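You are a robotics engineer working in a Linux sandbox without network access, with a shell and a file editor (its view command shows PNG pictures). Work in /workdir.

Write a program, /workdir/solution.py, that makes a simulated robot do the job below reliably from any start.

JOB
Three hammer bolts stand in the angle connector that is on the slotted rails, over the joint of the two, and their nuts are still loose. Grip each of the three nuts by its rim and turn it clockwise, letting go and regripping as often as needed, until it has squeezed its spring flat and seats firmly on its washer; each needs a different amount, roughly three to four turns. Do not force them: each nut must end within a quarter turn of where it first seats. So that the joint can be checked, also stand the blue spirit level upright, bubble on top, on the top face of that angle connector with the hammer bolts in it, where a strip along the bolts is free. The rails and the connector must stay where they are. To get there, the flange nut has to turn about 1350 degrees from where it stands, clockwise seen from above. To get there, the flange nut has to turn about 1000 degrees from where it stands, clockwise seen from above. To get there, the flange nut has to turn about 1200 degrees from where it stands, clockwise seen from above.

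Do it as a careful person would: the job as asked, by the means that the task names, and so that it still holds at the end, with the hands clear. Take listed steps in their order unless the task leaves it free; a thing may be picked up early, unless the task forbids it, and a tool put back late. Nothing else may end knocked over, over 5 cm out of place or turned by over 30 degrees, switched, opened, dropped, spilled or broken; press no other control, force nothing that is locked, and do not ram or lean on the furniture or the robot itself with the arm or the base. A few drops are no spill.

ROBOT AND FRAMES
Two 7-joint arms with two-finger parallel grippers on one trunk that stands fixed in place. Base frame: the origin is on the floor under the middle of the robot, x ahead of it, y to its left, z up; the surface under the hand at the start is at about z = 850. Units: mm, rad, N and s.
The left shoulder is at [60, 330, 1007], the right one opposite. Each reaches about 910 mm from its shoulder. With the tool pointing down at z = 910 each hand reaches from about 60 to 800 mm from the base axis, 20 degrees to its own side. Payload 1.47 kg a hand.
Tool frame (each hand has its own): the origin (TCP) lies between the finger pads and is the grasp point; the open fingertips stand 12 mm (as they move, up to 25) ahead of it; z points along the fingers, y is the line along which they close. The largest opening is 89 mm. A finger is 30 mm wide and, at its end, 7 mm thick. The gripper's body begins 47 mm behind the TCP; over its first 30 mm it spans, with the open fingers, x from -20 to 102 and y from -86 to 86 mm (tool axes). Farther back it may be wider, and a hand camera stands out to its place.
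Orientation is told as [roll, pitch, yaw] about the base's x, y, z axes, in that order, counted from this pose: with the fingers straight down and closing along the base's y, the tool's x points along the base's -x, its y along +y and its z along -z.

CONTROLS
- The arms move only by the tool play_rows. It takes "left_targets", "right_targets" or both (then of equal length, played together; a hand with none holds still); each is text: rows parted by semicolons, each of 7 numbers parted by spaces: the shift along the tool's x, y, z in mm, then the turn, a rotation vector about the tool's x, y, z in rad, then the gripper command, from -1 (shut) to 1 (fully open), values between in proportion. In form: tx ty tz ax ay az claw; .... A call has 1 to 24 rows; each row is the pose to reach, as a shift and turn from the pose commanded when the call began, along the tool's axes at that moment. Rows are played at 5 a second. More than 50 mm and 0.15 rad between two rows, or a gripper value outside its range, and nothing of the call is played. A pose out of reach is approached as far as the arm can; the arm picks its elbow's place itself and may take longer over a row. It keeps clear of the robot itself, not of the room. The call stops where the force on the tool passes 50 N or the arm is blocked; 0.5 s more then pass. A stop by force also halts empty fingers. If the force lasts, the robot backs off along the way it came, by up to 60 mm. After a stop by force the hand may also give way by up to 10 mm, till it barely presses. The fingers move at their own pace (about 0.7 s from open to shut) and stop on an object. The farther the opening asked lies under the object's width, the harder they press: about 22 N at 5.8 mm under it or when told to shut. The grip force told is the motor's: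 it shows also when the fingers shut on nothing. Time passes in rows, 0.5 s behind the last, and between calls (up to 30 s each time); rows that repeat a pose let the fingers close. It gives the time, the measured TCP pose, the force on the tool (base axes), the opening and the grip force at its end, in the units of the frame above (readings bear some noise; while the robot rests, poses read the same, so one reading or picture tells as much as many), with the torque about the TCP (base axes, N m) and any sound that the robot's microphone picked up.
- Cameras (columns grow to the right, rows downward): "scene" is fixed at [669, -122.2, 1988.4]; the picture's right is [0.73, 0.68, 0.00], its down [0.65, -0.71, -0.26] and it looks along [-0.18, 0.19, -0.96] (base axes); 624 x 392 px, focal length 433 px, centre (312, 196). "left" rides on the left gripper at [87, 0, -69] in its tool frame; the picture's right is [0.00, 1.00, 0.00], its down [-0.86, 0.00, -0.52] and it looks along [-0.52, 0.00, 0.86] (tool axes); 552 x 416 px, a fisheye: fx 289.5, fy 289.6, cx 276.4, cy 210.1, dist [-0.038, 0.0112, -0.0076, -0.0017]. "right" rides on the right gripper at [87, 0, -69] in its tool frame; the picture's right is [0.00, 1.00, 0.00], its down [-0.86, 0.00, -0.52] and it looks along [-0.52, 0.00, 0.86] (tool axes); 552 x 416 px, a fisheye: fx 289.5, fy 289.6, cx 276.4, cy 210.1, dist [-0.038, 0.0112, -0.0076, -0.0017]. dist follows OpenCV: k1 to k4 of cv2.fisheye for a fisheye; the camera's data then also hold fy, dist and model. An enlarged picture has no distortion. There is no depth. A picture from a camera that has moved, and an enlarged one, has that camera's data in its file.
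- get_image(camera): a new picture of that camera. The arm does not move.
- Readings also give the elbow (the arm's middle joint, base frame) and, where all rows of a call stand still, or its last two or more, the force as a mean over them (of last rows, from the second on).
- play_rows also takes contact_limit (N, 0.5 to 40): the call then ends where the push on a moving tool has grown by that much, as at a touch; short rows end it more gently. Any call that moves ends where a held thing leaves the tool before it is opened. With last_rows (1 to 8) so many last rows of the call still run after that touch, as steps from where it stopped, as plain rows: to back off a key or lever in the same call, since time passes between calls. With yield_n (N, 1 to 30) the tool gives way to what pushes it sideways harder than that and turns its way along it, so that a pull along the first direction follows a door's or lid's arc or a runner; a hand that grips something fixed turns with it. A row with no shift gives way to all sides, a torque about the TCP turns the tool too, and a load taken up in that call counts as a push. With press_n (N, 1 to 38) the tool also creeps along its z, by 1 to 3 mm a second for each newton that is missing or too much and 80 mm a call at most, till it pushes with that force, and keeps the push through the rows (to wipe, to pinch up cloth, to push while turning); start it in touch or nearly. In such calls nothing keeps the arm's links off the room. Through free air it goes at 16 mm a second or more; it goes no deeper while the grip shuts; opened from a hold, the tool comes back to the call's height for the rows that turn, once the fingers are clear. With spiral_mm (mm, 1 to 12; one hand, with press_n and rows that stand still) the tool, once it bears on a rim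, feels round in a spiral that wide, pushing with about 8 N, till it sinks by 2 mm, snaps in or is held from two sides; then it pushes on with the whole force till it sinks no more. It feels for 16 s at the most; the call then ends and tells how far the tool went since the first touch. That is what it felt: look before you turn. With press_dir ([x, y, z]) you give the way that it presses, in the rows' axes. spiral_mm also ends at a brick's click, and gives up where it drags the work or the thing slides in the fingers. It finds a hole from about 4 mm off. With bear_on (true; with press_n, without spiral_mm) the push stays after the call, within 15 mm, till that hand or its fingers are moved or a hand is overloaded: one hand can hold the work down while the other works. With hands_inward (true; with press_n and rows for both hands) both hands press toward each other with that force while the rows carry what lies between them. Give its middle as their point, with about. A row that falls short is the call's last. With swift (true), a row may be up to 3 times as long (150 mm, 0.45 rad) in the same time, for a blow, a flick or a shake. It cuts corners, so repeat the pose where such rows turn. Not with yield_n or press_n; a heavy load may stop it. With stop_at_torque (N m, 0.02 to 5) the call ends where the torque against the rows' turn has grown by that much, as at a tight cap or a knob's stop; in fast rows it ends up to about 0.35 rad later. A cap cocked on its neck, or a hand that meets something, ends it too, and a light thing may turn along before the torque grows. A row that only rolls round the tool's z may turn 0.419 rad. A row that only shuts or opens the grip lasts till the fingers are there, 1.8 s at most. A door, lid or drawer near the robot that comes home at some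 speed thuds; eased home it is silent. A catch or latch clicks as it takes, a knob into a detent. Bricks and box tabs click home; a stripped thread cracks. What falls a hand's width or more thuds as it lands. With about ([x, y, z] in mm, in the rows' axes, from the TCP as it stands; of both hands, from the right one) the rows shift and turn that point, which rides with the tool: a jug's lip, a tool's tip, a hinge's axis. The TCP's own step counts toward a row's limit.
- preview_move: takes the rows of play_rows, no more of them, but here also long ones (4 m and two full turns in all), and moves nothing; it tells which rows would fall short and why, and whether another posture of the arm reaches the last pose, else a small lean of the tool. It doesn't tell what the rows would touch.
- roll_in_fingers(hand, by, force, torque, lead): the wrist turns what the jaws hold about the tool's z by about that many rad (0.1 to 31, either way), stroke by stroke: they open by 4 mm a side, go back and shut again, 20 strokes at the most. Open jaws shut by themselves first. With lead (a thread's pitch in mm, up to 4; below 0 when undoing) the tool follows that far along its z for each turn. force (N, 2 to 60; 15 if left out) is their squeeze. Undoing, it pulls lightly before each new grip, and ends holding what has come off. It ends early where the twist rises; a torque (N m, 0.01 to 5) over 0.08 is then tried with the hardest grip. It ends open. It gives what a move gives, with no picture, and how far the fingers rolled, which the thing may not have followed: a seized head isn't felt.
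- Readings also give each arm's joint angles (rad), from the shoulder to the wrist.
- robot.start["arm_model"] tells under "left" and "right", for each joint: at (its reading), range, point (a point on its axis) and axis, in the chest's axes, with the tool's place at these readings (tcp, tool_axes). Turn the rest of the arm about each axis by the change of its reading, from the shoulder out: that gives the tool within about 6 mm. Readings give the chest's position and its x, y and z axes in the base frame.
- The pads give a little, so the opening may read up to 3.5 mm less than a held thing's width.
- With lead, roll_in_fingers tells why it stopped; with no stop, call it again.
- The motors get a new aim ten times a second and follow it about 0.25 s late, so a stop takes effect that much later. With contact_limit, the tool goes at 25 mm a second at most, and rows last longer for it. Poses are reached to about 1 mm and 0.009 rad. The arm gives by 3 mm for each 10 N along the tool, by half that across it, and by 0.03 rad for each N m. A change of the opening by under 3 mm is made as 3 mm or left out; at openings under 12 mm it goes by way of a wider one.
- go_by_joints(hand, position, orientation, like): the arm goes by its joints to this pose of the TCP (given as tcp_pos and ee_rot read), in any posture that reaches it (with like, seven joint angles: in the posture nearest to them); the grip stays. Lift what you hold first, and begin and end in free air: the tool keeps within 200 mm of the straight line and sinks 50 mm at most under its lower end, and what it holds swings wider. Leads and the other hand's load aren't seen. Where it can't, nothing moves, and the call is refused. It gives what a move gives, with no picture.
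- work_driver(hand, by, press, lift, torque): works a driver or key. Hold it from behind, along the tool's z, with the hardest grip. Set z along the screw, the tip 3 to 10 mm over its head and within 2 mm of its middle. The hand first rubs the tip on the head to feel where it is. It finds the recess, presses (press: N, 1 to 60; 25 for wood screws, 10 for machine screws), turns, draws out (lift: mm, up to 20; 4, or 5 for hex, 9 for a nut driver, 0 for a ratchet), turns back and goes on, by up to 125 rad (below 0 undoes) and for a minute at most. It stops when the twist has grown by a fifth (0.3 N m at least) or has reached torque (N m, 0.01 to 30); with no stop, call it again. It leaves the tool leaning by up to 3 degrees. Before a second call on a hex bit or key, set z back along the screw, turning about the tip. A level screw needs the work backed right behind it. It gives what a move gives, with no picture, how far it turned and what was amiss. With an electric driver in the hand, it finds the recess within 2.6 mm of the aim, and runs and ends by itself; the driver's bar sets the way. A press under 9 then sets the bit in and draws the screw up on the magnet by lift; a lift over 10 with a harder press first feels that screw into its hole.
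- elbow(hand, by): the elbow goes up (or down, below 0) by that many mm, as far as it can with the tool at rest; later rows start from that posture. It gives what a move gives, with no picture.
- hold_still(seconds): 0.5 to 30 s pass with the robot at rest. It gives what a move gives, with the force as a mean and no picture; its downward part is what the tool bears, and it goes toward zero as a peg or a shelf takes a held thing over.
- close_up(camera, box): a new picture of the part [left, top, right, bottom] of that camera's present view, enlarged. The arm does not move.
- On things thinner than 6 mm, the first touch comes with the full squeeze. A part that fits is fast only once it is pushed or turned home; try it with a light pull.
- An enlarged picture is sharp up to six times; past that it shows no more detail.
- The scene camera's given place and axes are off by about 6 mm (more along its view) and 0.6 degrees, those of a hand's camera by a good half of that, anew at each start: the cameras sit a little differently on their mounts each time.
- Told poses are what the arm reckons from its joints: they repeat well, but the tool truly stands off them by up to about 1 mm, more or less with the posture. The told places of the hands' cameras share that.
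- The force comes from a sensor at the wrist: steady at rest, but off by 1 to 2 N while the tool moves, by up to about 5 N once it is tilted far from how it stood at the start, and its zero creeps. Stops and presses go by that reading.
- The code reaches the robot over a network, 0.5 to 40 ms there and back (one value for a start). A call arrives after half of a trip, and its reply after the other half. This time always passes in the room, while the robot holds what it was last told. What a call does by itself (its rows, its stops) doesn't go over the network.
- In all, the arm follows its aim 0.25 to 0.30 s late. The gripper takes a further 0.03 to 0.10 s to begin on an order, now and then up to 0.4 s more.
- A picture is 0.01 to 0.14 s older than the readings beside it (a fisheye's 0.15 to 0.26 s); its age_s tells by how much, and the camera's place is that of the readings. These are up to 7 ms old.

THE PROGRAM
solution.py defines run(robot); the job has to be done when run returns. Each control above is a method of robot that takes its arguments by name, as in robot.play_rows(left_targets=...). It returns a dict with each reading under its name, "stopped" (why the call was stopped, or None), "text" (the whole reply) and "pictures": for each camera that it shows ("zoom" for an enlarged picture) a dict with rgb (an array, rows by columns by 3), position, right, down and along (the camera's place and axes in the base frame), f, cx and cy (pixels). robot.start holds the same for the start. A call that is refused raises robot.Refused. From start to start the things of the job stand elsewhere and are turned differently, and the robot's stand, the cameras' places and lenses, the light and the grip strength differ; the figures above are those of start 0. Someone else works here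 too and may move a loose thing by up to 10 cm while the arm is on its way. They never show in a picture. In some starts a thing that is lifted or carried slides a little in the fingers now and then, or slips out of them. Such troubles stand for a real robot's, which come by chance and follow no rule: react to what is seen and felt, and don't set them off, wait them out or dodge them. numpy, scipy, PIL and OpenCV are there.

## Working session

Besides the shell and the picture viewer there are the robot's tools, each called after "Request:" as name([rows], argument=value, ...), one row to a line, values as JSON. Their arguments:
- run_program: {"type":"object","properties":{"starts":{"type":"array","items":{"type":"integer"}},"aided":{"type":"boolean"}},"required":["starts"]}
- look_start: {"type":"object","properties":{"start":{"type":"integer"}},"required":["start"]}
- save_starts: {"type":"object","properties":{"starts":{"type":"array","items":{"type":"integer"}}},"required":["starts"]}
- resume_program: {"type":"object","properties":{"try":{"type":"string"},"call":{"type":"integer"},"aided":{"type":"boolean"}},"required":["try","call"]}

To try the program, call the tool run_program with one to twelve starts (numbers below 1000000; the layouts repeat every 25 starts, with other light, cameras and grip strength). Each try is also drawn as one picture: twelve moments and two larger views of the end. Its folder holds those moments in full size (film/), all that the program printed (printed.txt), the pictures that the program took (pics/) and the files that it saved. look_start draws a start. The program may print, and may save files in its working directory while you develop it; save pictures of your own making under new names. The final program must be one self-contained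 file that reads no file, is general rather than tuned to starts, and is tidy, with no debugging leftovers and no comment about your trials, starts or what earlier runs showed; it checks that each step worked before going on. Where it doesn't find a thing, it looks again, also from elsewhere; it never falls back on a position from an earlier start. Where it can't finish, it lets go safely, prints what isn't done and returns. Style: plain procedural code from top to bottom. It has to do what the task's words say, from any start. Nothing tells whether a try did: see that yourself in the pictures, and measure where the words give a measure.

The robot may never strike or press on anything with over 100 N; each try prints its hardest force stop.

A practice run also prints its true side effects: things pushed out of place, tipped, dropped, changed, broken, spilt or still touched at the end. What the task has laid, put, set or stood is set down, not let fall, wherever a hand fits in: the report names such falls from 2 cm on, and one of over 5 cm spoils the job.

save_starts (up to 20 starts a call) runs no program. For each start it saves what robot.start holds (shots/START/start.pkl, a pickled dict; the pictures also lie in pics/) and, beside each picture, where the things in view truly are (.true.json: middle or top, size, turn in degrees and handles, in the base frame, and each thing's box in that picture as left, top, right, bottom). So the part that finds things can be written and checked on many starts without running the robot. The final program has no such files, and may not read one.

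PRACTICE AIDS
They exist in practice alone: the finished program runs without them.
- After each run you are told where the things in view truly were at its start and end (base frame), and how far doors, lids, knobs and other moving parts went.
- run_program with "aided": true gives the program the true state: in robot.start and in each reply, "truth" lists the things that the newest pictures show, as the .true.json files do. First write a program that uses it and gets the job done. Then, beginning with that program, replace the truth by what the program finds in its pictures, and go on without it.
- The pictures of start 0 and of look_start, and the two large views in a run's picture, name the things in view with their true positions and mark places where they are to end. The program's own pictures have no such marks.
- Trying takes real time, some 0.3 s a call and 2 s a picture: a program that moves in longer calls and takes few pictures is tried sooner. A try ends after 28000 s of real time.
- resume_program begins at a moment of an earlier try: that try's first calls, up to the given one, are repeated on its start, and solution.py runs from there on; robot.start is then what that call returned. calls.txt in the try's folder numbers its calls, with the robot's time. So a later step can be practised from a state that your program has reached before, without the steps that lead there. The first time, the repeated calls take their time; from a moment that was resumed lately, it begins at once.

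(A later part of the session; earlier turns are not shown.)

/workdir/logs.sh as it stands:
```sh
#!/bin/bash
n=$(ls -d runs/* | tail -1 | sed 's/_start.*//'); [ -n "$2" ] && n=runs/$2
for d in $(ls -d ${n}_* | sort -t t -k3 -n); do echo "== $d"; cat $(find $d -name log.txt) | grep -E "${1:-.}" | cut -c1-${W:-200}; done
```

Request:
run_program(starts=[14,15,16,17,18,19,20,21,22,23,24,30], aided=true)

```text
start 14: the program ran to its end; ended at 99 s after 57 calls; force stops 0; side effects: none; picture: runs/010_start14/film.png
truly, at the start (base frame, mm): flange nut middle [403.0, -2.0, 975.0], turned to 700.0 degrees (shut 0.0, open 2051.0); flange nut middle [401.0, 98.0, 974.0], turned to 1050.0 degrees (shut 0.0, open 2051.0); flange nut middle [400.0, 198.0, 975.0], turned to 850.0 degrees (shut 0.0, open 2051.0); spirit level middle [808.0, 191.0, 876.0], turned -63.0 degrees; angle connector middle [384.0, 173.0, 916.0], turned 90.0 degrees; sprung washer middle [403.0, -2.0, 961.0], slid to 8.0 (shut 0.0, open 18.0); hammer bolt middle [403.0, -2.0, 965.0], turned 91.0 degrees; sprung washer middle [401.0, 98.0, 961.0], slid to 8.0 (shut 0.0, open 18.0); hammer bolt middle [401.0, 98.0, 965.0], turned 91.0 degrees; sprung washer middle [400.0, 198.0, 961.0], slid to 8.0 (shut 0.0, open 18.0); hammer bolt middle [400.0, 198.0, 965.0], turned 90.0 degrees; slotted rail middle [405.0, -142.0, 900.0], turned 91.0 degrees
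truly, at the end (base frame, mm): flange nut middle [403.0, -2.0, 975.0], turned to 700.0 degrees (shut 0.0, open 2051.0); flange nut middle [401.0, 98.0, 974.0], turned to 1050.0 degrees (shut 0.0, open 2051.0); flange nut middle [400.0, 198.0, 975.0], turned to 850.0 degrees (shut 0.0, open 2051.0); spirit level middle [548.0, 177.0, 876.0], turned -90.0 degrees; angle connector middle [384.0, 173.0, 916.0], turned 90.0 degrees; sprung washer middle [400.0, 198.0, 961.0], slid to 8.0 (shut 0.0, open 18.0); hammer bolt middle [400.0, 198.0, 965.0], turned 90.0 degrees; sprung washer middle [401.0, 98.0, 961.0], slid to 8.0 (shut 0.0, open 18.0); hammer bolt middle [401.0, 98.0, 965.0], turned 91.0 degrees; sprung washer middle [403.0, -2.0, 961.0], slid to 8.0 (shut 0.0, open 18.0); hammer bolt middle [403.0, -2.0, 965.0], turned 91.0 degrees; slotted rail middle [400.0, 441.0, 900.0], turned 90.0 degrees; impact wrench middle [527.0, -479.0, 993.0], turned -95.0 degrees; pack release key middle [472.0, -474.0, 921.0], slid to -0.0 (shut 0.0, open 4.0); slotted rail middle [405.0, -142.0, 900.0], turned 91.0 degrees; deep socket middle [639.0, -489.0, 1045.0], turned to -0.0 degrees (shut 0.0, open 360.0)
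truly, parts that move: flange nut turns from 0 (shut) to 2051 (open) degrees: 700 at the start, 700 to 700 on the way, 700 at the end; flange nut turns from 0 (shut) to 2051 (open) degrees: 1050 at the start, 1050 to 1050 on the way, 1050 at the end; flange nut turns from 0 (shut) to 2051 (open) degrees: 850 at the start, 850 to 850 on the way, 850 at the end; sprung washer slides from 0 (shut) to 18 (open) mm: 8 at the start, 8 to 8 on the way, 8 at the end; direction switch slides from -5 (shut) to 5 (open) mm: 5 at the start, 5 to 5 on the way, 5 at the end; wrench trigger slides from 0 (shut) to 8 (open) mm: -0 at the start, -0 to -0 on the way, -0 at the end; pack release key slides from 0 (shut) to 4 (open) mm: -0 at the start, -0 to -0 on the way, -0 at the end; deep socket turns from 0 (shut) to 360 (open) degrees: -0 at the start, -0 to -0 on the way, -0 at the end

start 15: the program ran to its end; ended at 113 s after 58 calls; force stops 0; side effects: none; picture: runs/010_start15/film.png
truly, at the start (base frame, mm): flange nut middle [453.0, -102.0, 975.0], turned to 700.0 degrees (shut 0.0, open 2051.0); flange nut middle [451.0, -2.0, 974.0], turned to 1050.0 degrees (shut 0.0, open 2051.0); flange nut middle [450.0, 98.0, 975.0], turned to 850.0 degrees (shut 0.0, open 2051.0); spirit level middle [785.0, 121.0, 876.0], turned -162.0 degrees; angle connector middle [434.0, 73.0, 916.0], turned 90.0 degrees; sprung washer middle [453.0, -102.0, 961.0], slid to 8.0 (shut 0.0, open 18.0); hammer bolt middle [453.0, -102.0, 965.0], turned 91.0 degrees; sprung washer middle [451.0, -2.0, 961.0], slid to 8.0 (shut 0.0, open 18.0); hammer bolt middle [451.0, -2.0, 965.0], turned 91.0 degrees; sprung washer middle [450.0, 98.0, 961.0], slid to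 8.0 (shut 0.0, open 18.0); hammer bolt middle [450.0, 98.0, 965.0], turned 90.0 degrees; slotted rail middle [455.0, -242.0, 900.0], turned 91.0 degrees; slotted rail middle [450.0, 341.0, 900.0], turned 90.0 degrees
truly, at the end (base frame, mm): flange nut middle [453.0, -102.0, 975.0], turned to 700.0 degrees (shut 0.0, open 2051.0); flange nut middle [451.0, -2.0, 974.0], turned to 1050.0 degrees (shut 0.0, open 2051.0); flange nut middle [450.0, 98.0, 975.0], turned to 850.0 degrees (shut 0.0, open 2051.0); spirit level middle [600.0, 175.0, 876.0], turned -89.0 degrees; angle connector middle [434.0, 73.0, 916.0], turned 90.0 degrees; sprung washer middle [450.0, 98.0, 961.0], slid to 8.0 (shut 0.0, open 18.0); hammer bolt middle [450.0, 98.0, 965.0], turned 90.0 degrees; sprung washer middle [451.0, -2.0, 961.0], slid to 8.0 (shut 0.0, open 18.0); hammer bolt middle [451.0, -2.0, 965.0], turned 91.0 degrees; slotted rail middle [450.0, 341.0, 900.0], turned 90.0 degrees; sprung washer middle [453.0, -102.0, 961.0], slid to 8.0 (shut 0.0, open 18.0); hammer bolt middle [453.0, -102.0, 965.0], turned 91.0 degrees; slotted rail middle [455.0, -242.0, 900.0], turned 91.0 degrees; impact wrench middle [577.0, -579.0, 993.0], turned -95.0 degrees; pack release key middle [522.0, -574.0, 921.0], slid to -0.0 (shut 0.0, open 4.0)
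truly, parts that move: flange nut turns from 0 (shut) to 2051 (open) degrees: 700 at the start, 700 to 700 on the way, 700 at the end; flange nut turns from 0 (shut) to 2051 (open) degrees: 1050 at the start, 1050 to 1050 on the way, 1050 at the end; flange nut turns from 0 (shut) to 2051 (open) degrees: 850 at the start, 850 to 850 on the way, 850 at the end; sprung washer slides from 0 (shut) to 18 (open) mm: 8 at the start, 8 to 8 on the way, 8 at the end; direction switch slides from -5 (shut) to 5 (open) mm: 5 at the start, 5 to 5 on the way, 5 at the end; pack release key slides from 0 (shut) to 4 (open) mm: -0 at the start, -0 to -0 on the way, -0 at the end; wrench trigger slides from 0 (shut) to 8 (open) mm: -0 at the start, -0 to -0 on the way, -0 at the end

start 16: the program ran to its end; ended at 79 s after 48 calls; force stops 0; side effects: spirit level tipped; spirit level was dropped, not set down; picture: runs/010_start16/film.png
truly, at the start (base frame, mm): flange nut middle [503.0, -2.0, 975.0], turned to 700.0 degrees (shut 0.0, open 2051.0); flange nut middle [501.0, 98.0, 974.0], turned to 1050.0 degrees (shut 0.0, open 2051.0); flange nut middle [500.0, 198.0, 975.0], turned to 850.0 degrees (shut 0.0, open 2051.0); spirit level middle [823.0, 169.0, 876.0], turned -31.0 degrees; angle connector middle [484.0, 173.0, 916.0], turned 90.0 degrees; sprung washer middle [503.0, -2.0, 961.0], slid to 8.0 (shut 0.0, open 18.0); hammer bolt middle [503.0, -2.0, 965.0], turned 91.0 degrees; sprung washer middle [501.0, 98.0, 961.0], slid to 8.0 (shut 0.0, open 18.0); hammer bolt middle [501.0, 98.0, 965.0], turned 91.0 degrees; slotted rail middle [505.0, -142.0, 900.0], turned 91.0 degrees; sprung washer middle [500.0, 198.0, 961.0],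 slid to 8.0 (shut 0.0, open 18.0); hammer bolt middle [500.0, 198.0, 965.0], turned 90.0 degrees
truly, at the end (base frame, mm): flange nut middle [503.0, -2.0, 975.0], turned to 700.0 degrees (shut 0.0, open 2051.0); flange nut middle [501.0, 98.0, 974.0], turned to 1050.0 degrees (shut 0.0, open 2051.0); flange nut middle [500.0, 198.0, 975.0], turned to 850.0 degrees (shut 0.0, open 2051.0); spirit level middle [668.0, 169.0, 861.0], turned -92.0 degrees; angle connector middle [484.0, 173.0, 916.0], turned 90.0 degrees; sprung washer middle [500.0, 198.0, 961.0], slid to 8.0 (shut 0.0, open 18.0); hammer bolt middle [500.0, 198.0, 965.0], turned 90.0 degrees; sprung washer middle [501.0, 98.0, 961.0], slid to 8.0 (shut 0.0, open 18.0); hammer bolt middle [501.0, 98.0, 965.0], turned 91.0 degrees; sprung washer middle [503.0, -2.0, 961.0], slid to 8.0 (shut 0.0, open 18.0); hammer bolt middle [503.0, -2.0, 965.0], turned 91.0 degrees; slotted rail middle [500.0, 441.0, 900.0], turned 90.0 degrees; slotted rail middle [505.0, -142.0, 900.0], turned 91.0 degrees; impact wrench middle [627.0, -479.0, 993.0], turned -95.0 degrees; pack release key middle [572.0, -474.0, 921.0], slid to -0.0 (shut 0.0, open 4.0)
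truly, parts that move: flange nut turns from 0 (shut) to 2051 (open) degrees: 700 at the start, 700 to 700 on the way, 700 at the end; flange nut turns from 0 (shut) to 2051 (open) degrees: 1050 at the start, 1050 to 1050 on the way, 1050 at the end; flange nut turns from 0 (shut) to 2051 (open) degrees: 850 at the start, 850 to 850 on the way, 850 at the end; sprung washer slides from 0 (shut) to 18 (open) mm: 8 at the start, 8 to 8 on the way, 8 at the end; direction switch slides from -5 (shut) to 5 (open) mm: 5 at the start, 5 to 5 on the way, 5 at the end; pack release key slides from 0 (shut) to 4 (open) mm: -0 at the start, -0 to -0 on the way, -0 at the end; wrench trigger slides from 0 (shut) to 8 (open) mm: -0 at the start, -0 to -0 on the way, -0 at the end

start 17: the program ran to its end; ended at 105 s after 57 calls; force stops 0; side effects: none; picture: runs/010_start17/film.png
truly, at the start (base frame, mm): flange nut middle [453.0, -2.0, 975.0], turned to 700.0 degrees (shut 0.0, open 2051.0); flange nut middle [451.0, 98.0, 974.0], turned to 1050.0 degrees (shut 0.0, open 2051.0); flange nut middle [450.0, 198.0, 975.0], turned to 850.0 degrees (shut 0.0, open 2051.0); spirit level middle [795.0, 216.0, 876.0], turned 146.0 degrees; angle connector middle [434.0, 173.0, 916.0], turned 90.0 degrees; sprung washer middle [450.0, 198.0, 961.0], slid to 8.0 (shut 0.0, open 18.0); sprung washer middle [453.0, -2.0, 961.0], slid to 8.0 (shut 0.0, open 18.0); hammer bolt middle [450.0, 198.0, 965.0], turned 90.0 degrees; hammer bolt middle [453.0, -2.0, 965.0], turned 91.0 degrees; sprung washer middle [451.0, 98.0, 961.0], slid to 8.0 (shut 0.0, open 18.0); hammer bolt middle [451.0, 98.0, 965.0], turned 91.0 degrees; slotted rail middle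 [455.0, -142.0, 900.0], turned 91.0 degrees; slotted rail middle [450.0, 441.0, 900.0], turned 90.0 degrees
truly, at the end (base frame, mm): flange nut middle [453.0, -2.0, 975.0], turned to 700.0 degrees (shut 0.0, open 2051.0); flange nut middle [451.0, 98.0, 974.0], turned to 1050.0 degrees (shut 0.0, open 2051.0); flange nut middle [450.0, 198.0, 975.0], turned to 850.0 degrees (shut 0.0, open 2051.0); spirit level middle [599.0, 189.0, 876.0], turned 90.0 degrees; angle connector middle [434.0, 173.0, 916.0], turned 90.0 degrees; sprung washer middle [450.0, 198.0, 961.0], slid to 8.0 (shut 0.0, open 18.0); hammer bolt middle [450.0, 198.0, 965.0], turned 90.0 degrees; sprung washer middle [451.0, 98.0, 961.0], slid to 8.0 (shut 0.0, open 18.0); hammer bolt middle [451.0, 98.0, 965.0], turned 91.0 degrees; sprung washer middle [453.0, -2.0, 961.0], slid to 8.0 (shut 0.0, open 18.0); hammer bolt middle [453.0, -2.0, 965.0], turned 91.0 degrees; slotted rail middle [450.0, 441.0, 900.0], turned 90.0 degrees; slotted rail middle [455.0, -142.0, 900.0], turned 91.0 degrees; impact wrench middle [577.0, -479.0, 993.0], turned -95.0 degrees; pack release key middle [522.0, -474.0, 921.0], slid to -0.0 (shut 0.0, open 4.0)
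truly, parts that move: flange nut turns from 0 (shut) to 2051 (open) degrees: 700 at the start, 700 to 700 on the way, 700 at the end; flange nut turns from 0 (shut) to 2051 (open) degrees: 1050 at the start, 1050 to 1050 on the way, 1050 at the end; flange nut turns from 0 (shut) to 2051 (open) degrees: 850 at the start, 850 to 850 on the way, 850 at the end; sprung washer slides from 0 (shut) to 18 (open) mm: 8 at the start, 8 to 8 on the way, 8 at the end; direction switch slides from -5 (shut) to 5 (open) mm: 5 at the start, 5 to 5 on the way, 5 at the end; pack release key slides from 0 (shut) to 4 (open) mm: -0 at the start, -0 to -0 on the way, -0 at the end; wrench trigger slides from 0 (shut) to 8 (open) mm: -0 at the start, -0 to -0 on the way, -0 at the end

start 18: the program ran to its end; ended at 84 s after 52 calls; force stops 0; side effects: none; picture: runs/010_start18/film.png
truly, at the start (base frame, mm): flange nut middle [453.0, -52.0, 975.0], turned to 700.0 degrees (shut 0.0, open 2051.0); flange nut middle [451.0, 48.0, 974.0], turned to 1050.0 degrees (shut 0.0, open 2051.0); flange nut middle [450.0, 148.0, 975.0], turned to 850.0 degrees (shut 0.0, open 2051.0); spirit level middle [769.0, 115.0, 876.0], turned -51.0 degrees; angle connector middle [434.0, 123.0, 916.0], turned 90.0 degrees; sprung washer middle [450.0, 148.0, 961.0], slid to 8.0 (shut 0.0, open 18.0); hammer bolt middle [450.0, 148.0, 965.0], turned 90.0 degrees; sprung washer middle [451.0, 48.0, 961.0], slid to 8.0 (shut 0.0, open 18.0); hammer bolt middle [451.0, 48.0, 965.0], turned 91.0 degrees; sprung washer middle [453.0, -52.0, 961.0], slid to 8.0 (shut 0.0, open 18.0); hammer bolt middle [453.0, -52.0, 965.0], turned 91.0 degrees; slotted rail middle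 [455.0, -192.0, 900.0], turned 91.0 degrees; slotted rail middle [450.0, 391.0, 900.0], turned 90.0 degrees
truly, at the end (base frame, mm): flange nut middle [453.0, -52.0, 975.0], turned to 700.0 degrees (shut 0.0, open 2051.0); flange nut middle [451.0, 48.0, 974.0], turned to 1050.0 degrees (shut 0.0, open 2051.0); flange nut middle [450.0, 148.0, 975.0], turned to 850.0 degrees (shut 0.0, open 2051.0); spirit level middle [602.0, 129.0, 876.0], turned -90.0 degrees; angle connector middle [434.0, 123.0, 916.0], turned 90.0 degrees; sprung washer middle [450.0, 148.0, 961.0], slid to 8.0 (shut 0.0, open 18.0); hammer bolt middle [450.0, 148.0, 965.0], turned 90.0 degrees; sprung washer middle [451.0, 48.0, 961.0], slid to 8.0 (shut 0.0, open 18.0); hammer bolt middle [451.0, 48.0, 965.0], turned 91.0 degrees; sprung washer middle [453.0, -52.0, 961.0], slid to 8.0 (shut 0.0, open 18.0); hammer bolt middle [453.0, -52.0, 965.0], turned 91.0 degrees; slotted rail middle [450.0, 391.0, 900.0], turned 90.0 degrees; slotted rail middle [455.0, -192.0, 900.0], turned 91.0 degrees; impact wrench middle [577.0, -529.0, 993.0], turned -95.0 degrees; pack release key middle [522.0, -524.0, 921.0], slid to -0.0 (shut 0.0, open 4.0)
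truly, parts that move: flange nut turns from 0 (shut) to 2051 (open) degrees: 700 at the start, 700 to 700 on the way, 700 at the end; flange nut turns from 0 (shut) to 2051 (open) degrees: 1050 at the start, 1050 to 1050 on the way, 1050 at the end; flange nut turns from 0 (shut) to 2051 (open) degrees: 850 at the start, 850 to 850 on the way, 850 at the end; sprung washer slides from 0 (shut) to 18 (open) mm: 8 at the start, 8 to 8 on the way, 8 at the end; direction switch slides from -5 (shut) to 5 (open) mm: 5 at the start, 5 to 5 on the way, 5 at the end; pack release key slides from 0 (shut) to 4 (open) mm: -0 at the start, -0 to -0 on the way, -0 at the end; wrench trigger slides from 0 (shut) to 8 (open) mm: -0 at the start, -0 to -0 on the way, -0 at the end

start 19: the program ran to its end; ended at 86 s after 51 calls; force stops 0; side effects: spirit level tipped; picture: runs/010_start19/film.png
truly, at the start (base frame, mm): flange nut middle [453.0, -102.0, 975.0], turned to 700.0 degrees (shut 0.0, open 2051.0); flange nut middle [451.0, -2.0, 974.0], turned to 1050.0 degrees (shut 0.0, open 2051.0); flange nut middle [450.0, 98.0, 975.0], turned to 850.0 degrees (shut 0.0, open 2051.0); spirit level middle [796.0, 33.0, 876.0], turned 141.0 degrees; angle connector middle [434.0, 73.0, 916.0], turned 90.0 degrees; sprung washer middle [450.0, 98.0, 961.0], slid to 8.0 (shut 0.0, open 18.0); hammer bolt middle [450.0, 98.0, 965.0], turned 90.0 degrees; sprung washer middle [453.0, -102.0, 961.0], slid to 8.0 (shut 0.0, open 18.0); hammer bolt middle [453.0, -102.0, 965.0], turned 91.0 degrees; sprung washer middle [451.0, -2.0, 961.0], slid to 8.0 (shut 0.0, open 18.0); hammer bolt middle [451.0, -2.0, 965.0], turned 91.0 degrees; slotted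 rail middle [450.0, 341.0, 900.0], turned 90.0 degrees; slotted rail middle [455.0, -242.0, 900.0], turned 91.0 degrees
truly, at the end (base frame, mm): flange nut middle [453.0, -102.0, 975.0], turned to 700.0 degrees (shut 0.0, open 2051.0); flange nut middle [451.0, -2.0, 974.0], turned to 1050.0 degrees (shut 0.0, open 2051.0); flange nut middle [450.0, 98.0, 975.0], turned to 850.0 degrees (shut 0.0, open 2051.0); spirit level middle [552.0, 126.0, 861.0], turned 90.0 degrees; angle connector middle [434.0, 73.0, 916.0], turned 90.0 degrees; sprung washer middle [450.0, 98.0, 961.0], slid to 8.0 (shut 0.0, open 18.0); hammer bolt middle [450.0, 98.0, 965.0], turned 90.0 degrees; sprung washer middle [451.0, -2.0, 961.0], slid to 8.0 (shut 0.0, open 18.0); hammer bolt middle [451.0, -2.0, 965.0], turned 91.0 degrees; sprung washer middle [453.0, -102.0, 961.0], slid to 8.0 (shut 0.0, open 18.0); hammer bolt middle [453.0, -102.0, 965.0], turned 91.0 degrees; slotted rail middle [450.0, 341.0, 900.0], turned 90.0 degrees; slotted rail middle [455.0, -242.0, 900.0], turned 91.0 degrees; impact wrench middle [577.0, -579.0, 993.0], turned -95.0 degrees; pack release key middle [522.0, -574.0, 921.0], slid to -0.0 (shut 0.0, open 4.0)
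truly, parts that move: flange nut turns from 0 (shut) to 2051 (open) degrees: 700 at the start, 700 to 700 on the way, 700 at the end; flange nut turns from 0 (shut) to 2051 (open) degrees: 1050 at the start, 1050 to 1050 on the way, 1050 at the end; flange nut turns from 0 (shut) to 2051 (open) degrees: 850 at the start, 850 to 850 on the way, 850 at the end; sprung washer slides from 0 (shut) to 18 (open) mm: 8 at the start, 8 to 8 on the way, 8 at the end; direction switch slides from -5 (shut) to 5 (open) mm: 5 at the start, 5 to 5 on the way, 5 at the end; pack release key slides from 0 (shut) to 4 (open) mm: -0 at the start, -0 to -0 on the way, -0 at the end; wrench trigger slides from 0 (shut) to 8 (open) mm: -0 at the start, -0 to -0 on the way, -0 at the end

start 20: the program ran to its end; ended at 114 s after 58 calls; force stops 0; side effects: none; picture: runs/010_start20/film.png
truly, at the start (base frame, mm): flange nut middle [453.0, -52.0, 975.0], turned to 700.0 degrees (shut 0.0, open 2051.0); flange nut middle [451.0, 48.0, 974.0], turned to 1050.0 degrees (shut 0.0, open 2051.0); flange nut middle [450.0, 148.0, 975.0], turned to 850.0 degrees (shut 0.0, open 2051.0); spirit level middle [727.0, 218.0, 876.0], turned -117.0 degrees; angle connector middle [434.0, 123.0, 916.0], turned 90.0 degrees; sprung washer middle [450.0, 148.0, 961.0], slid to 8.0 (shut 0.0, open 18.0); hammer bolt middle [450.0, 148.0, 965.0], turned 90.0 degrees; sprung washer middle [453.0, -52.0, 961.0], slid to 8.0 (shut 0.0, open 18.0); hammer bolt middle [453.0, -52.0, 965.0], turned 91.0 degrees; sprung washer middle [451.0, 48.0, 961.0], slid to 8.0 (shut 0.0, open 18.0); hammer bolt middle [451.0, 48.0, 965.0], turned 91.0 degrees; slotted rail middle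 [455.0, -192.0, 900.0], turned 91.0 degrees; slotted rail middle [450.0, 391.0, 900.0], turned 90.0 degrees
truly, at the end (base frame, mm): flange nut middle [453.0, -52.0, 975.0], turned to 700.0 degrees (shut 0.0, open 2051.0); flange nut middle [451.0, 48.0, 974.0], turned to 1050.0 degrees (shut 0.0, open 2051.0); flange nut middle [450.0, 148.0, 975.0], turned to 850.0 degrees (shut 0.0, open 2051.0); spirit level middle [594.0, 222.0, 876.0], turned -90.0 degrees; angle connector middle [434.0, 123.0, 916.0], turned 90.0 degrees; sprung washer middle [450.0, 148.0, 961.0], slid to 8.0 (shut 0.0, open 18.0); hammer bolt middle [450.0, 148.0, 965.0], turned 90.0 degrees; sprung washer middle [451.0, 48.0, 961.0], slid to 8.0 (shut 0.0, open 18.0); hammer bolt middle [451.0, 48.0, 965.0], turned 91.0 degrees; slotted rail middle [450.0, 391.0, 900.0], turned 90.0 degrees; sprung washer middle [453.0, -52.0, 961.0], slid to 8.0 (shut 0.0, open 18.0); hammer bolt middle [453.0, -52.0, 965.0], turned 91.0 degrees; impact wrench middle [577.0, -529.0, 993.0], turned -95.0 degrees; pack release key middle [522.0, -524.0, 921.0], slid to -0.0 (shut 0.0, open 4.0); slotted rail middle [455.0, -192.0, 900.0], turned 91.0 degrees
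truly, parts that move: flange nut turns from 0 (shut) to 2051 (open) degrees: 700 at the start, 700 to 700 on the way, 700 at the end; flange nut turns from 0 (shut) to 2051 (open) degrees: 1050 at the start, 1050 to 1050 on the way, 1050 at the end; flange nut turns from 0 (shut) to 2051 (open) degrees: 850 at the start, 850 to 850 on the way, 850 at the end; sprung washer slides from 0 (shut) to 18 (open) mm: 8 at the start, 8 to 8 on the way, 8 at the end; direction switch slides from -5 (shut) to 5 (open) mm: 5 at the start, 5 to 5 on the way, 5 at the end; pack release key slides from 0 (shut) to 4 (open) mm: -0 at the start, -0 to -0 on the way, -0 at the end; wrench trigger slides from 0 (shut) to 8 (open) mm: -0 at the start, -0 to -0 on the way, -0 at the end

start 21: the program ran to its end; ended at 102 s after 57 calls; force stops 0; side effects: none; picture: runs/010_start21/film.png
truly, at the start (base frame, mm): flange nut middle [453.0, -2.0, 975.0], turned to 700.0 degrees (shut 0.0, open 2051.0); flange nut middle [451.0, 98.0, 974.0], turned to 1050.0 degrees (shut 0.0, open 2051.0); flange nut middle [450.0, 198.0, 975.0], turned to 850.0 degrees (shut 0.0, open 2051.0); spirit level middle [724.0, 145.0, 876.0], turned -36.0 degrees; angle connector middle [434.0, 173.0, 916.0], turned 90.0 degrees; sprung washer middle [453.0, -2.0, 961.0], slid to 8.0 (shut 0.0, open 18.0); hammer bolt middle [453.0, -2.0, 965.0], turned 91.0 degrees; sprung washer middle [451.0, 98.0, 961.0], slid to 8.0 (shut 0.0, open 18.0); hammer bolt middle [451.0, 98.0, 965.0], turned 91.0 degrees; slotted rail middle [455.0, -142.0, 900.0], turned 91.0 degrees; sprung washer middle [450.0, 198.0, 961.0], slid to 8.0 (shut 0.0, open 18.0); hammer bolt middle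 [450.0, 198.0, 965.0], turned 90.0 degrees
truly, at the end (base frame, mm): flange nut middle [453.0, -2.0, 975.0], turned to 700.0 degrees (shut 0.0, open 2051.0); flange nut middle [451.0, 98.0, 974.0], turned to 1050.0 degrees (shut 0.0, open 2051.0); flange nut middle [450.0, 198.0, 975.0], turned to 850.0 degrees (shut 0.0, open 2051.0); spirit level middle [599.0, 132.0, 876.0], turned -90.0 degrees; angle connector middle [434.0, 173.0, 916.0], turned 90.0 degrees; sprung washer middle [451.0, 98.0, 961.0], slid to 8.0 (shut 0.0, open 18.0); hammer bolt middle [451.0, 98.0, 965.0], turned 91.0 degrees; sprung washer middle [450.0, 198.0, 961.0], slid to 8.0 (shut 0.0, open 18.0); hammer bolt middle [450.0, 198.0, 965.0], turned 90.0 degrees; sprung washer middle [453.0, -2.0, 961.0], slid to 8.0 (shut 0.0, open 18.0); hammer bolt middle [453.0, -2.0, 965.0], turned 91.0 degrees; slotted rail middle [455.0, -142.0, 900.0], turned 91.0 degrees; slotted rail middle [450.0, 441.0, 900.0], turned 90.0 degrees; impact wrench middle [577.0, -479.0, 993.0], turned -95.0 degrees; pack release key middle [522.0, -474.0, 921.0], slid to -0.0 (shut 0.0, open 4.0)
truly, parts that move: flange nut turns from 0 (shut) to 2051 (open) degrees: 700 at the start, 700 to 700 on the way, 700 at the end; flange nut turns from 0 (shut) to 2051 (open) degrees: 1050 at the start, 1050 to 1050 on the way, 1050 at the end; flange nut turns from 0 (shut) to 2051 (open) degrees: 850 at the start, 850 to 850 on the way, 850 at the end; sprung washer slides from 0 (shut) to 18 (open) mm: 8 at the start, 8 to 8 on the way, 8 at the end; direction switch slides from -5 (shut) to 5 (open) mm: 5 at the start, 5 to 5 on the way, 5 at the end; pack release key slides from 0 (shut) to 4 (open) mm: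 -0 at the start, -0 to -0 on the way, -0 at the end; wrench trigger slides from 0 (shut) to 8 (open) mm: -0 at the start, -0 to -0 on the way, -0 at the end

start 22: the program ran to its end; ended at 107 s after 57 calls; force stops 0; side effects: none; picture: runs/010_start22/film.png
truly, at the start (base frame, mm): flange nut middle [453.0, -52.0, 975.0], turned to 700.0 degrees (shut 0.0, open 2051.0); flange nut middle [451.0, 48.0, 974.0], turned to 1050.0 degrees (shut 0.0, open 2051.0); flange nut middle [450.0, 148.0, 975.0], turned to 850.0 degrees (shut 0.0, open 2051.0); spirit level middle [639.0, -35.0, 876.0], turned 117.0 degrees; angle connector middle [434.0, 123.0, 916.0], turned 90.0 degrees; sprung washer middle [453.0, -52.0, 961.0], slid to 8.0 (shut 0.0, open 18.0); hammer bolt middle [453.0, -52.0, 965.0], turned 91.0 degrees; sprung washer middle [450.0, 148.0, 961.0], slid to 8.0 (shut 0.0, open 18.0); hammer bolt middle [450.0, 148.0, 965.0], turned 90.0 degrees; slotted rail middle [455.0, -192.0, 900.0], turned 91.0 degrees; sprung washer middle [451.0, 48.0, 961.0], slid to 8.0 (shut 0.0, open 18.0); hammer bolt middle [451.0, 48.0, 965.0], turned 91.0 degrees; slotted rail middle [450.0, 391.0, 900.0], turned 90.0 degrees
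truly, at the end (base frame, mm): flange nut middle [453.0, -52.0, 975.0], turned to 700.0 degrees (shut 0.0, open 2051.0); flange nut middle [451.0, 48.0, 974.0], turned to 1050.0 degrees (shut 0.0, open 2051.0); flange nut middle [450.0, 148.0, 975.0], turned to 850.0 degrees (shut 0.0, open 2051.0); spirit level middle [598.0, -130.0, 876.0], turned 90.0 degrees; angle connector middle [434.0, 123.0, 916.0], turned 90.0 degrees; sprung washer middle [453.0, -52.0, 961.0], slid to 8.0 (shut 0.0, open 18.0); hammer bolt middle [453.0, -52.0, 965.0], turned 91.0 degrees; slotted rail middle [455.0, -192.0, 900.0], turned 91.0 degrees; sprung washer middle [451.0, 48.0, 961.0], slid to 8.0 (shut 0.0, open 18.0); hammer bolt middle [451.0, 48.0, 965.0], turned 91.0 degrees; flange nut middle [786.0, -340.0, 890.0], turned to 0.0 degrees (shut 0.0, open 3703.0); hammer bolt middle [786.0, -340.0, 876.0], turned 147.0 degrees; sprung washer middle [450.0, 148.0, 961.0], slid to 8.0 (shut 0.0, open 18.0); hammer bolt middle [450.0, 148.0, 965.0], turned 90.0 degrees; sprung washer middle [786.0, -340.0, 864.0], slid to -0.0 (shut 0.0, open 18.0); sprung washer middle [767.0, -389.0, 886.0], slid to -0.0 (shut 0.0, open 18.0)
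truly, parts that move: flange nut turns from 0 (shut) to 2051 (open) degrees: 700 at the start, 700 to 700 on the way, 700 at the end; flange nut turns from 0 (shut) to 2051 (open) degrees: 1050 at the start, 1050 to 1050 on the way, 1050 at the end; flange nut turns from 0 (shut) to 2051 (open) degrees: 850 at the start, 850 to 850 on the way, 850 at the end; sprung washer slides from 0 (shut) to 18 (open) mm: 8 at the start, -0 to 8 on the way, -0 at the end; direction switch slides from -5 (shut) to 5 (open) mm: 5 at the start, 5 to 5 on the way, 5 at the end; pack release key slides from 0 (shut) to 4 (open) mm: -0 at the start, -0 to -0 on the way, -0 at the end; wrench trigger slides from 0 (shut) to 8 (open) mm: -0 at the start, -0 to -0 on the way, -0 at the end; flange nut turns from 0 (shut) to 3703 (open) degrees: -0 at the start, -0 to -0 on the way, 0 at the end

start 23: the program ran to its end; ended at 82 s after 49 calls; force stops 0; side effects: spirit level tipped; spirit level was dropped, not set down; picture: runs/010_start23/film.png
truly, at the start (base frame, mm): flange nut middle [453.0, -102.0, 975.0], turned to 700.0 degrees (shut 0.0, open 2051.0); flange nut middle [451.0, -2.0, 974.0], turned to 1050.0 degrees (shut 0.0, open 2051.0); flange nut middle [450.0, 98.0, 975.0], turned to 850.0 degrees (shut 0.0, open 2051.0); spirit level middle [747.0, 35.0, 876.0], turned -163.0 degrees; angle connector middle [434.0, 73.0, 916.0], turned 90.0 degrees; sprung washer middle [453.0, -102.0, 961.0], slid to 8.0 (shut 0.0, open 18.0); sprung washer middle [450.0, 98.0, 961.0], slid to 8.0 (shut 0.0, open 18.0); hammer bolt middle [453.0, -102.0, 965.0], turned 91.0 degrees; hammer bolt middle [450.0, 98.0, 965.0], turned 90.0 degrees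; sprung washer middle [451.0, -2.0, 961.0], slid to 8.0 (shut 0.0, open 18.0); hammer bolt middle [451.0, -2.0, 965.0], turned 91.0 degrees; slotted rail middle [455.0, -242.0, 900.0], turned 91.0 degrees; slotted rail middle [450.0, 341.0, 900.0], turned 90.0 degrees
truly, at the end (base frame, mm): flange nut middle [453.0, -102.0, 975.0], turned to 700.0 degrees (shut 0.0, open 2051.0); flange nut middle [451.0, -2.0, 974.0], turned to 1050.0 degrees (shut 0.0, open 2051.0); flange nut middle [449.0, 98.0, 975.0], turned to 850.0 degrees (shut 0.0, open 2051.0); spirit level middle [615.0, 81.0, 861.0], turned -93.0 degrees; angle connector middle [434.0, 73.0, 916.0], turned 90.0 degrees; sprung washer middle [449.0, 98.0, 961.0], slid to 8.0 (shut 0.0, open 18.0); hammer bolt middle [449.0, 98.0, 965.0], turned 90.0 degrees; sprung washer middle [451.0, -2.0, 961.0], slid to 8.0 (shut 0.0, open 18.0); hammer bolt middle [451.0, -2.0, 965.0], turned 91.0 degrees; sprung washer middle [453.0, -102.0, 961.0], slid to 8.0 (shut 0.0, open 18.0); hammer bolt middle [453.0, -102.0, 965.0], turned 91.0 degrees; slotted rail middle [450.0, 341.0, 900.0], turned 90.0 degrees; slotted rail middle [455.0, -242.0, 900.0], turned 91.0 degrees; impact wrench middle [577.0, -579.0, 993.0], turned -95.0 degrees; pack release key middle [522.0, -574.0, 921.0], slid to -0.0 (shut 0.0, open 4.0)
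truly, parts that move: flange nut turns from 0 (shut) to 2051 (open) degrees: 700 at the start, 700 to 700 on the way, 700 at the end; flange nut turns from 0 (shut) to 2051 (open) degrees: 1050 at the start, 1050 to 1050 on the way, 1050 at the end; flange nut turns from 0 (shut) to 2051 (open) degrees: 850 at the start, 850 to 850 on the way, 850 at the end; sprung washer slides from 0 (shut) to 18 (open) mm: 8 at the start, 8 to 8 on the way, 8 at the end; direction switch slides from -5 (shut) to 5 (open) mm: 5 at the start, 5 to 5 on the way, 5 at the end; pack release key slides from 0 (shut) to 4 (open) mm: -0 at the start, -0 to -0 on the way, -0 at the end; wrench trigger slides from 0 (shut) to 8 (open) mm: -0 at the start, -0 to -0 on the way, -0 at the end; flange nut turns from 0 (shut) to 3703 (open) degrees: -0 at the start, -0 to -0 on the way, -0 at the end

start 24: the program ran to its end; ended at 121 s after 62 calls; force stops 0; side effects: none; picture: runs/010_start24/film.png
truly, at the start (base frame, mm): flange nut middle [453.0, -52.0, 975.0], turned to 700.0 degrees (shut 0.0, open 2051.0); flange nut middle [451.0, 48.0, 974.0], turned to 1050.0 degrees (shut 0.0, open 2051.0); flange nut middle [450.0, 148.0, 975.0], turned to 850.0 degrees (shut 0.0, open 2051.0); spirit level middle [599.0, -46.0, 876.0], turned 98.0 degrees; angle connector middle [434.0, 123.0, 916.0], turned 90.0 degrees; sprung washer middle [453.0, -52.0, 961.0], slid to 8.0 (shut 0.0, open 18.0); hammer bolt middle [453.0, -52.0, 965.0], turned 91.0 degrees; sprung washer middle [451.0, 48.0, 961.0], slid to 8.0 (shut 0.0, open 18.0); hammer bolt middle [451.0, 48.0, 965.0], turned 91.0 degrees; sprung washer middle [450.0, 148.0, 961.0], slid to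 8.0 (shut 0.0, open 18.0); hammer bolt middle [450.0, 148.0, 965.0], turned 90.0 degrees; slotted rail middle [455.0, -192.0, 900.0], turned 91.0 degrees
truly, at the end (base frame, mm): flange nut middle [453.0, -52.0, 975.0], turned to 700.0 degrees (shut 0.0, open 2051.0); flange nut middle [451.0, 48.0, 974.0], turned to 1050.0 degrees (shut 0.0, open 2051.0); flange nut middle [450.0, 148.0, 975.0], turned to 850.0 degrees (shut 0.0, open 2051.0); spirit level middle [600.0, -45.0, 876.0], turned 98.0 degrees; angle connector middle [434.0, 123.0, 916.0], turned 90.0 degrees; sprung washer middle [453.0, -52.0, 961.0], slid to 8.0 (shut 0.0, open 18.0); hammer bolt middle [453.0, -52.0, 965.0], turned 91.0 degrees; sprung washer middle [451.0, 48.0, 961.0], slid to 8.0 (shut 0.0, open 18.0); hammer bolt middle [451.0, 48.0, 965.0], turned 91.0 degrees; slotted rail middle [455.0, -192.0, 900.0], turned 91.0 degrees; sprung washer middle [450.0, 148.0, 961.0], slid to 8.0 (shut 0.0, open 18.0); hammer bolt middle [450.0, 148.0, 965.0], turned 90.0 degrees; slotted rail middle [450.0, 391.0, 900.0], turned 90.0 degrees; flange nut middle [786.0, -340.0, 890.0], turned to -0.0 degrees (shut 0.0, open 3703.0); hammer bolt middle [786.0, -340.0, 876.0], turned 147.0 degrees; sprung washer middle [786.0, -340.0, 864.0], slid to -0.0 (shut 0.0, open 18.0)
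truly, parts that move: flange nut turns from 0 (shut) to 2051 (open) degrees: 700 at the start, 700 to 700 on the way, 700 at the end; flange nut turns from 0 (shut) to 2051 (open) degrees: 1050 at the start, 1050 to 1050 on the way, 1050 at the end; flange nut turns from 0 (shut) to 2051 (open) degrees: 850 at the start, 850 to 850 on the way, 850 at the end; sprung washer slides from 0 (shut) to 18 (open) mm: 8 at the start, -0 to 8 on the way, -0 at the end; direction switch slides from -5 (shut) to 5 (open) mm: 5 at the start, 5 to 5 on the way, 5 at the end; pack release key slides from 0 (shut) to 4 (open) mm: -0 at the start, -0 to -0 on the way, -0 at the end; wrench trigger slides from 0 (shut) to 8 (open) mm: -0 at the start, -0 to -0 on the way, -0 at the end; flange nut turns from 0 (shut) to 3703 (open) degrees: -0 at the start, -0 to -0 on the way, -0 at the end

start 30: the program ran to its end; ended at 101 s after 57 calls; force stops 0; side effects: none; picture: runs/010_start30/film.png
truly, at the start (base frame, mm): flange nut middle [403.0, -102.0, 975.0], turned to 700.0 degrees (shut 0.0, open 2051.0); flange nut middle [401.0, -2.0, 974.0], turned to 1050.0 degrees (shut 0.0, open 2051.0); flange nut middle [400.0, 98.0, 975.0], turned to 850.0 degrees (shut 0.0, open 2051.0); spirit level middle [628.0, 37.0, 876.0], turned -88.0 degrees; angle connector middle [384.0, 73.0, 916.0], turned 90.0 degrees; sprung washer middle [403.0, -102.0, 961.0], slid to 8.0 (shut 0.0, open 18.0); hammer bolt middle [403.0, -102.0, 965.0], turned 91.0 degrees; sprung washer middle [400.0, 98.0, 961.0], slid to 8.0 (shut 0.0, open 18.0); hammer bolt middle [400.0, 98.0, 965.0], turned 90.0 degrees; sprung washer middle [401.0, -2.0, 961.0], slid to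 8.0 (shut 0.0, open 18.0); hammer bolt middle [401.0, -2.0, 965.0], turned 91.0 degrees; slotted rail middle [405.0, -242.0, 900.0], turned 91.0 degrees
truly, at the end (base frame, mm): flange nut middle [403.0, -102.0, 975.0], turned to 700.0 degrees (shut 0.0, open 2051.0); flange nut middle [401.0, -2.0, 974.0], turned to 1050.0 degrees (shut 0.0, open 2051.0); flange nut middle [400.0, 98.0, 975.0], turned to 850.0 degrees (shut 0.0, open 2051.0); spirit level middle [548.0, 129.0, 876.0], turned -90.0 degrees; angle connector middle [384.0, 73.0, 916.0], turned 90.0 degrees; sprung washer middle [400.0, 98.0, 961.0], slid to 8.0 (shut 0.0, open 18.0); hammer bolt middle [400.0, 98.0, 965.0], turned 90.0 degrees; sprung washer middle [401.0, -2.0, 961.0], slid to 8.0 (shut 0.0, open 18.0); hammer bolt middle [401.0, -2.0, 965.0], turned 91.0 degrees; sprung washer middle [403.0, -102.0, 961.0], slid to 8.0 (shut 0.0, open 18.0); hammer bolt middle [403.0, -102.0, 965.0], turned 91.0 degrees; slotted rail middle [400.0, 341.0, 900.0], turned 90.0 degrees; direction switch middle [516.0, -573.0, 1013.0], slid to 5.0 (shut -5.0, open 5.0); slotted rail middle [405.0, -242.0, 900.0], turned 91.0 degrees; impact wrench middle [527.0, -579.0, 993.0], turned -95.0 degrees; pack release key middle [472.0, -574.0, 921.0], slid to -0.0 (shut 0.0, open 4.0)
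truly, parts that move: flange nut turns from 0 (shut) to 2051 (open) degrees: 700 at the start, 700 to 700 on the way, 700 at the end; flange nut turns from 0 (shut) to 2051 (open) degrees: 1050 at the start, 1050 to 1050 on the way, 1050 at the end; flange nut turns from 0 (shut) to 2051 (open) degrees: 850 at the start, 850 to 850 on the way, 850 at the end; sprung washer slides from 0 (shut) to 18 (open) mm: 8 at the start, 8 to 8 on the way, 8 at the end; direction switch slides from -5 (shut) to 5 (open) mm: 5 at the start, 5 to 5 on the way, 5 at the end; wrench trigger slides from 0 (shut) to 8 (open) mm: -0 at the start, -0 to -0 on the way, -0 at the end; pack release key slides from 0 (shut) to 4 (open) mm: -0 at the start, -0 to -0 on the way, -0 at the end
```

```bash
cd /workdir; ./logs.sh 'MOVED|LOST|TIPPED|OUT|STOP|^set' | sed 's/stopped in row.*force.*//'
```

```text
== runs/010_start14
set t 45.4 [548, 179, 887] Fz -2.5 o 22.0 | ([548.0, 179.0, 876.0], -90.0, 0, [850.0, 902.0]) [0, 0, 11] 
set t 71.2 [548, 179, 888] Fz -2.7 o 22.0 | ([548.0, 178.0, 876.0], -90.0, 0, [850.0, 902.0]) [1, 0, 12] 
set t 97.2 [548, 177, 888] Fz -2.3 o 22.0 | ([548.0, 177.0, 876.0], -90.0, 0, [850.0, 902.0]) [0, 0, 12] 
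== runs/010_start15
set t 54.8 [598, 176, 889] Fz -2.4 o 22.0 | ([598.0, 176.0, 876.0], -89.0, 0, [850.0, 902.0]) [0, 0, 13] 
set t 83.8 [598, 176, 888] Fz -2.0 o 22.0 | ([599.0, 175.0, 876.0], -89.0, 0, [850.0, 902.0]) [1, -1, 12] 
set t 110.7 [600, 175, 889] Fz -2.7 o 22.0 | ([600.0, 175.0, 876.0], -89.0, 0, [850.0, 902.0]) [0, 0, 13] 
== runs/010_start16
LOST 1 lift t 34.7 [648, 132, 975] Fz 0.6 o 0.0 | ([649.0, 130.0, 876.0], -90.0, 0, [850.0, 902.0]) [2, -1, 99] stopped in row 7 (left hand): the held thing left the tool; the comman 
set t 62.6 [649, 130, 888] Fz -2.0 o 21.9 | ([649.0, 131.0, 876.0], -90.0, 0, [850.0, 902.0]) [-1, 0, 12] 
LOST 3 carried t 77.0 [486, 168, 1059] Fz 0.4 o 0.0 | ([668.0, 169.0, 861.0], -92.0, 90, [850.0, 872.0]) [-2, -183, 197] stopped in row 12 (left hand): the held thing left the tool; the comma ['heard:
== runs/010_start17
set t 47.7 [598, 190, 889] Fz -2.8 o 22.1 | ([598.0, 190.0, 876.0], 90.0, 0, [850.0, 902.0]) [0, 0, 13] 
set t 76.2 [598, 190, 888] Fz -2.7 o 22.1 | ([598.0, 189.0, 876.0], 90.0, 0, [850.0, 902.0]) [1, 0, 12] 
set t 102.4 [599, 189, 888] Fz -3.0 o 22.1 | ([599.0, 189.0, 876.0], 90.0, 0, [850.0, 902.0]) [0, 0, 12] 
== runs/010_start18
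set t 44.6 [598, 129, 888] Fz -2.2 o 22.0 | ([599.0, 129.0, 876.0], -90.0, 0, [850.0, 902.0]) [0, -1, 12] 
LOST 2 lift t 53.6 [599, 129, 953] Fz 0.0 o 0.0 | ([601.0, 129.0, 876.0], -90.0, 0, [850.0, 902.0]) [0, -2, 77] stopped in row 5 (left hand): the held thing left the tool; the comman 
set t 81.6 [601, 129, 889] Fz -2.2 o 22.0 | ([602.0, 129.0, 876.0], -90.0, 0, [850.0, 902.0]) [0, -1, 13] 
== runs/010_start19
set t 52.0 [598, 130, 888] Fz -2.5 o 22.1 | ([598.0, 130.0, 876.0], 90.0, 0, [850.0, 902.0]) [0, 0, 12] 
LOST 2 lift t 62.0 [598, 130, 963] Fz 0.3 o 0.0 | ([600.0, 131.0, 876.0], 90.0, 0, [850.0, 902.0]) [-1, -2, 87] stopped in row 6 (left hand): the held thing left the tool; the comman 
LOST 3 back t 84.1 [600, 131, 1058] Fz 0.0 o 0.0 | ([549.0, 126.0, 863.0], 90.0, 94, [851.0, 876.0]) [5, 52, 195] stopped in row 13 (left hand): the held thing left the tool; the comma ['heard: thud']
== runs/010_start20
set t 55.5 [596, 222, 888] Fz -2.1 o 22.0 | ([596.0, 222.0, 876.0], -90.0, 0, [850.0, 902.0]) [0, 0, 12] 
set t 83.4 [596, 222, 888] Fz -2.3 o 22.0 | ([595.0, 222.0, 876.0], -90.0, 0, [850.0, 902.0]) [0, 1, 12] 
set t 111.4 [595, 222, 889] Fz -2.6 o 22.0 | ([594.0, 222.0, 876.0], -90.0, 0, [850.0, 902.0]) [0, 1, 13] 
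== runs/010_start21
set t 47.9 [599, 132, 888] Fz -2.4 o 22.1 | ([599.0, 132.0, 876.0], -90.0, 0, [850.0, 902.0]) [0, 0, 12] 
set t 73.9 [600, 132, 888] Fz -2.5 o 22.1 | ([599.0, 132.0, 876.0], -90.0, 0, [850.0, 902.0]) [0, 1, 12] 
set t 99.9 [600, 132, 888] Fz -2.7 o 22.1 | ([599.0, 132.0, 876.0], -90.0, 0, [850.0, 902.0]) [0, 1, 12] 
== runs/010_start22
set t 46.4 [597, -130, 891] Fz -2.3 o 22.1 | ([597.0, -131.0, 876.0], 90.0, 0, [850.0, 902.0]) [-1, 0, 15] 
set t 75.5 [597, -130, 893] Fz -2.1 o 22.1 | ([597.0, -130.0, 876.0], 90.0, 0, [850.0, 902.0]) [0, 0, 17] 
set t 104.7 [597, -130, 888] Fz -1.8 o 22.1 | ([597.0, -130.0, 876.0], 90.0, 0, [850.0, 902.0]) [0, 0, 12] 
== runs/010_start23
set t 53.3 [596, 131, 894] Fz -1.9 o 22.0 | ([596.0, 131.0, 876.0], -90.0, 0, [850.0, 902.0]) [0, 0, 18] 
LOST 2 lift t 64.4 [596, 131, 1044] Fz -0.2 o 0.0 | ([598.0, 131.0, 876.0], -90.0, 0, [850.0, 902.0]) [0, -2, 168] stopped in row 12 (left hand): the held thing left the tool; the comma ['heard: thud'
LOST 3 carried t 78.9 [432, 78, 1058] Fz 0.3 o 0.0 | ([616.0, 81.0, 862.0], -93.0, 90, [850.0, 874.0]) [-2, -183, 197] stopped in row 12 (left hand): the held thing left the tool; the comma 
== runs/010_start24
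set t 34.3 [599, -46, 888] Fz -2.1 o 21.8 | ([599.0, -46.0, 876.0], 98.0, 0, [850.0, 902.0]) [0, 0, 12] 
set t 63.6 [599, -46, 887] Fz -2.1 o 21.8 | ([599.0, -45.0, 876.0], 98.0, 0, [850.0, 902.0]) [1, 0, 11] 
set t 91.1 [600, -45, 888] Fz -2.0 o 21.8 | ([600.0, -45.0, 876.0], 98.0, 0, [850.0, 902.0]) [0, 0, 12] 
set t 118.9 [600, -45, 888] Fz -2.3 o 21.8 | ([600.0, -45.0, 876.0], 98.0, 0, [850.0, 902.0]) [0, 0, 12] 
== runs/010_start30
set t 33.0 [628, 37, 888] Fz -2.3 o 22.1 | ([629.0, 37.0, 876.0], -88.0, 0, [850.0, 902.0]) [0, 0, 12] 
set t 62.4 [629, 36, 888] Fz -2.1 o 22.1 | ([630.0, 37.0, 876.0], -88.0, 0, [850.0, 902.0]) [0, -1, 12] 
set t 98.6 [547, 129, 887] Fz -2.2 o 22.1 | ([548.0, 129.0, 876.0], -90.0, 0, [850.0, 902.0]) [0, -1, 11] 
```

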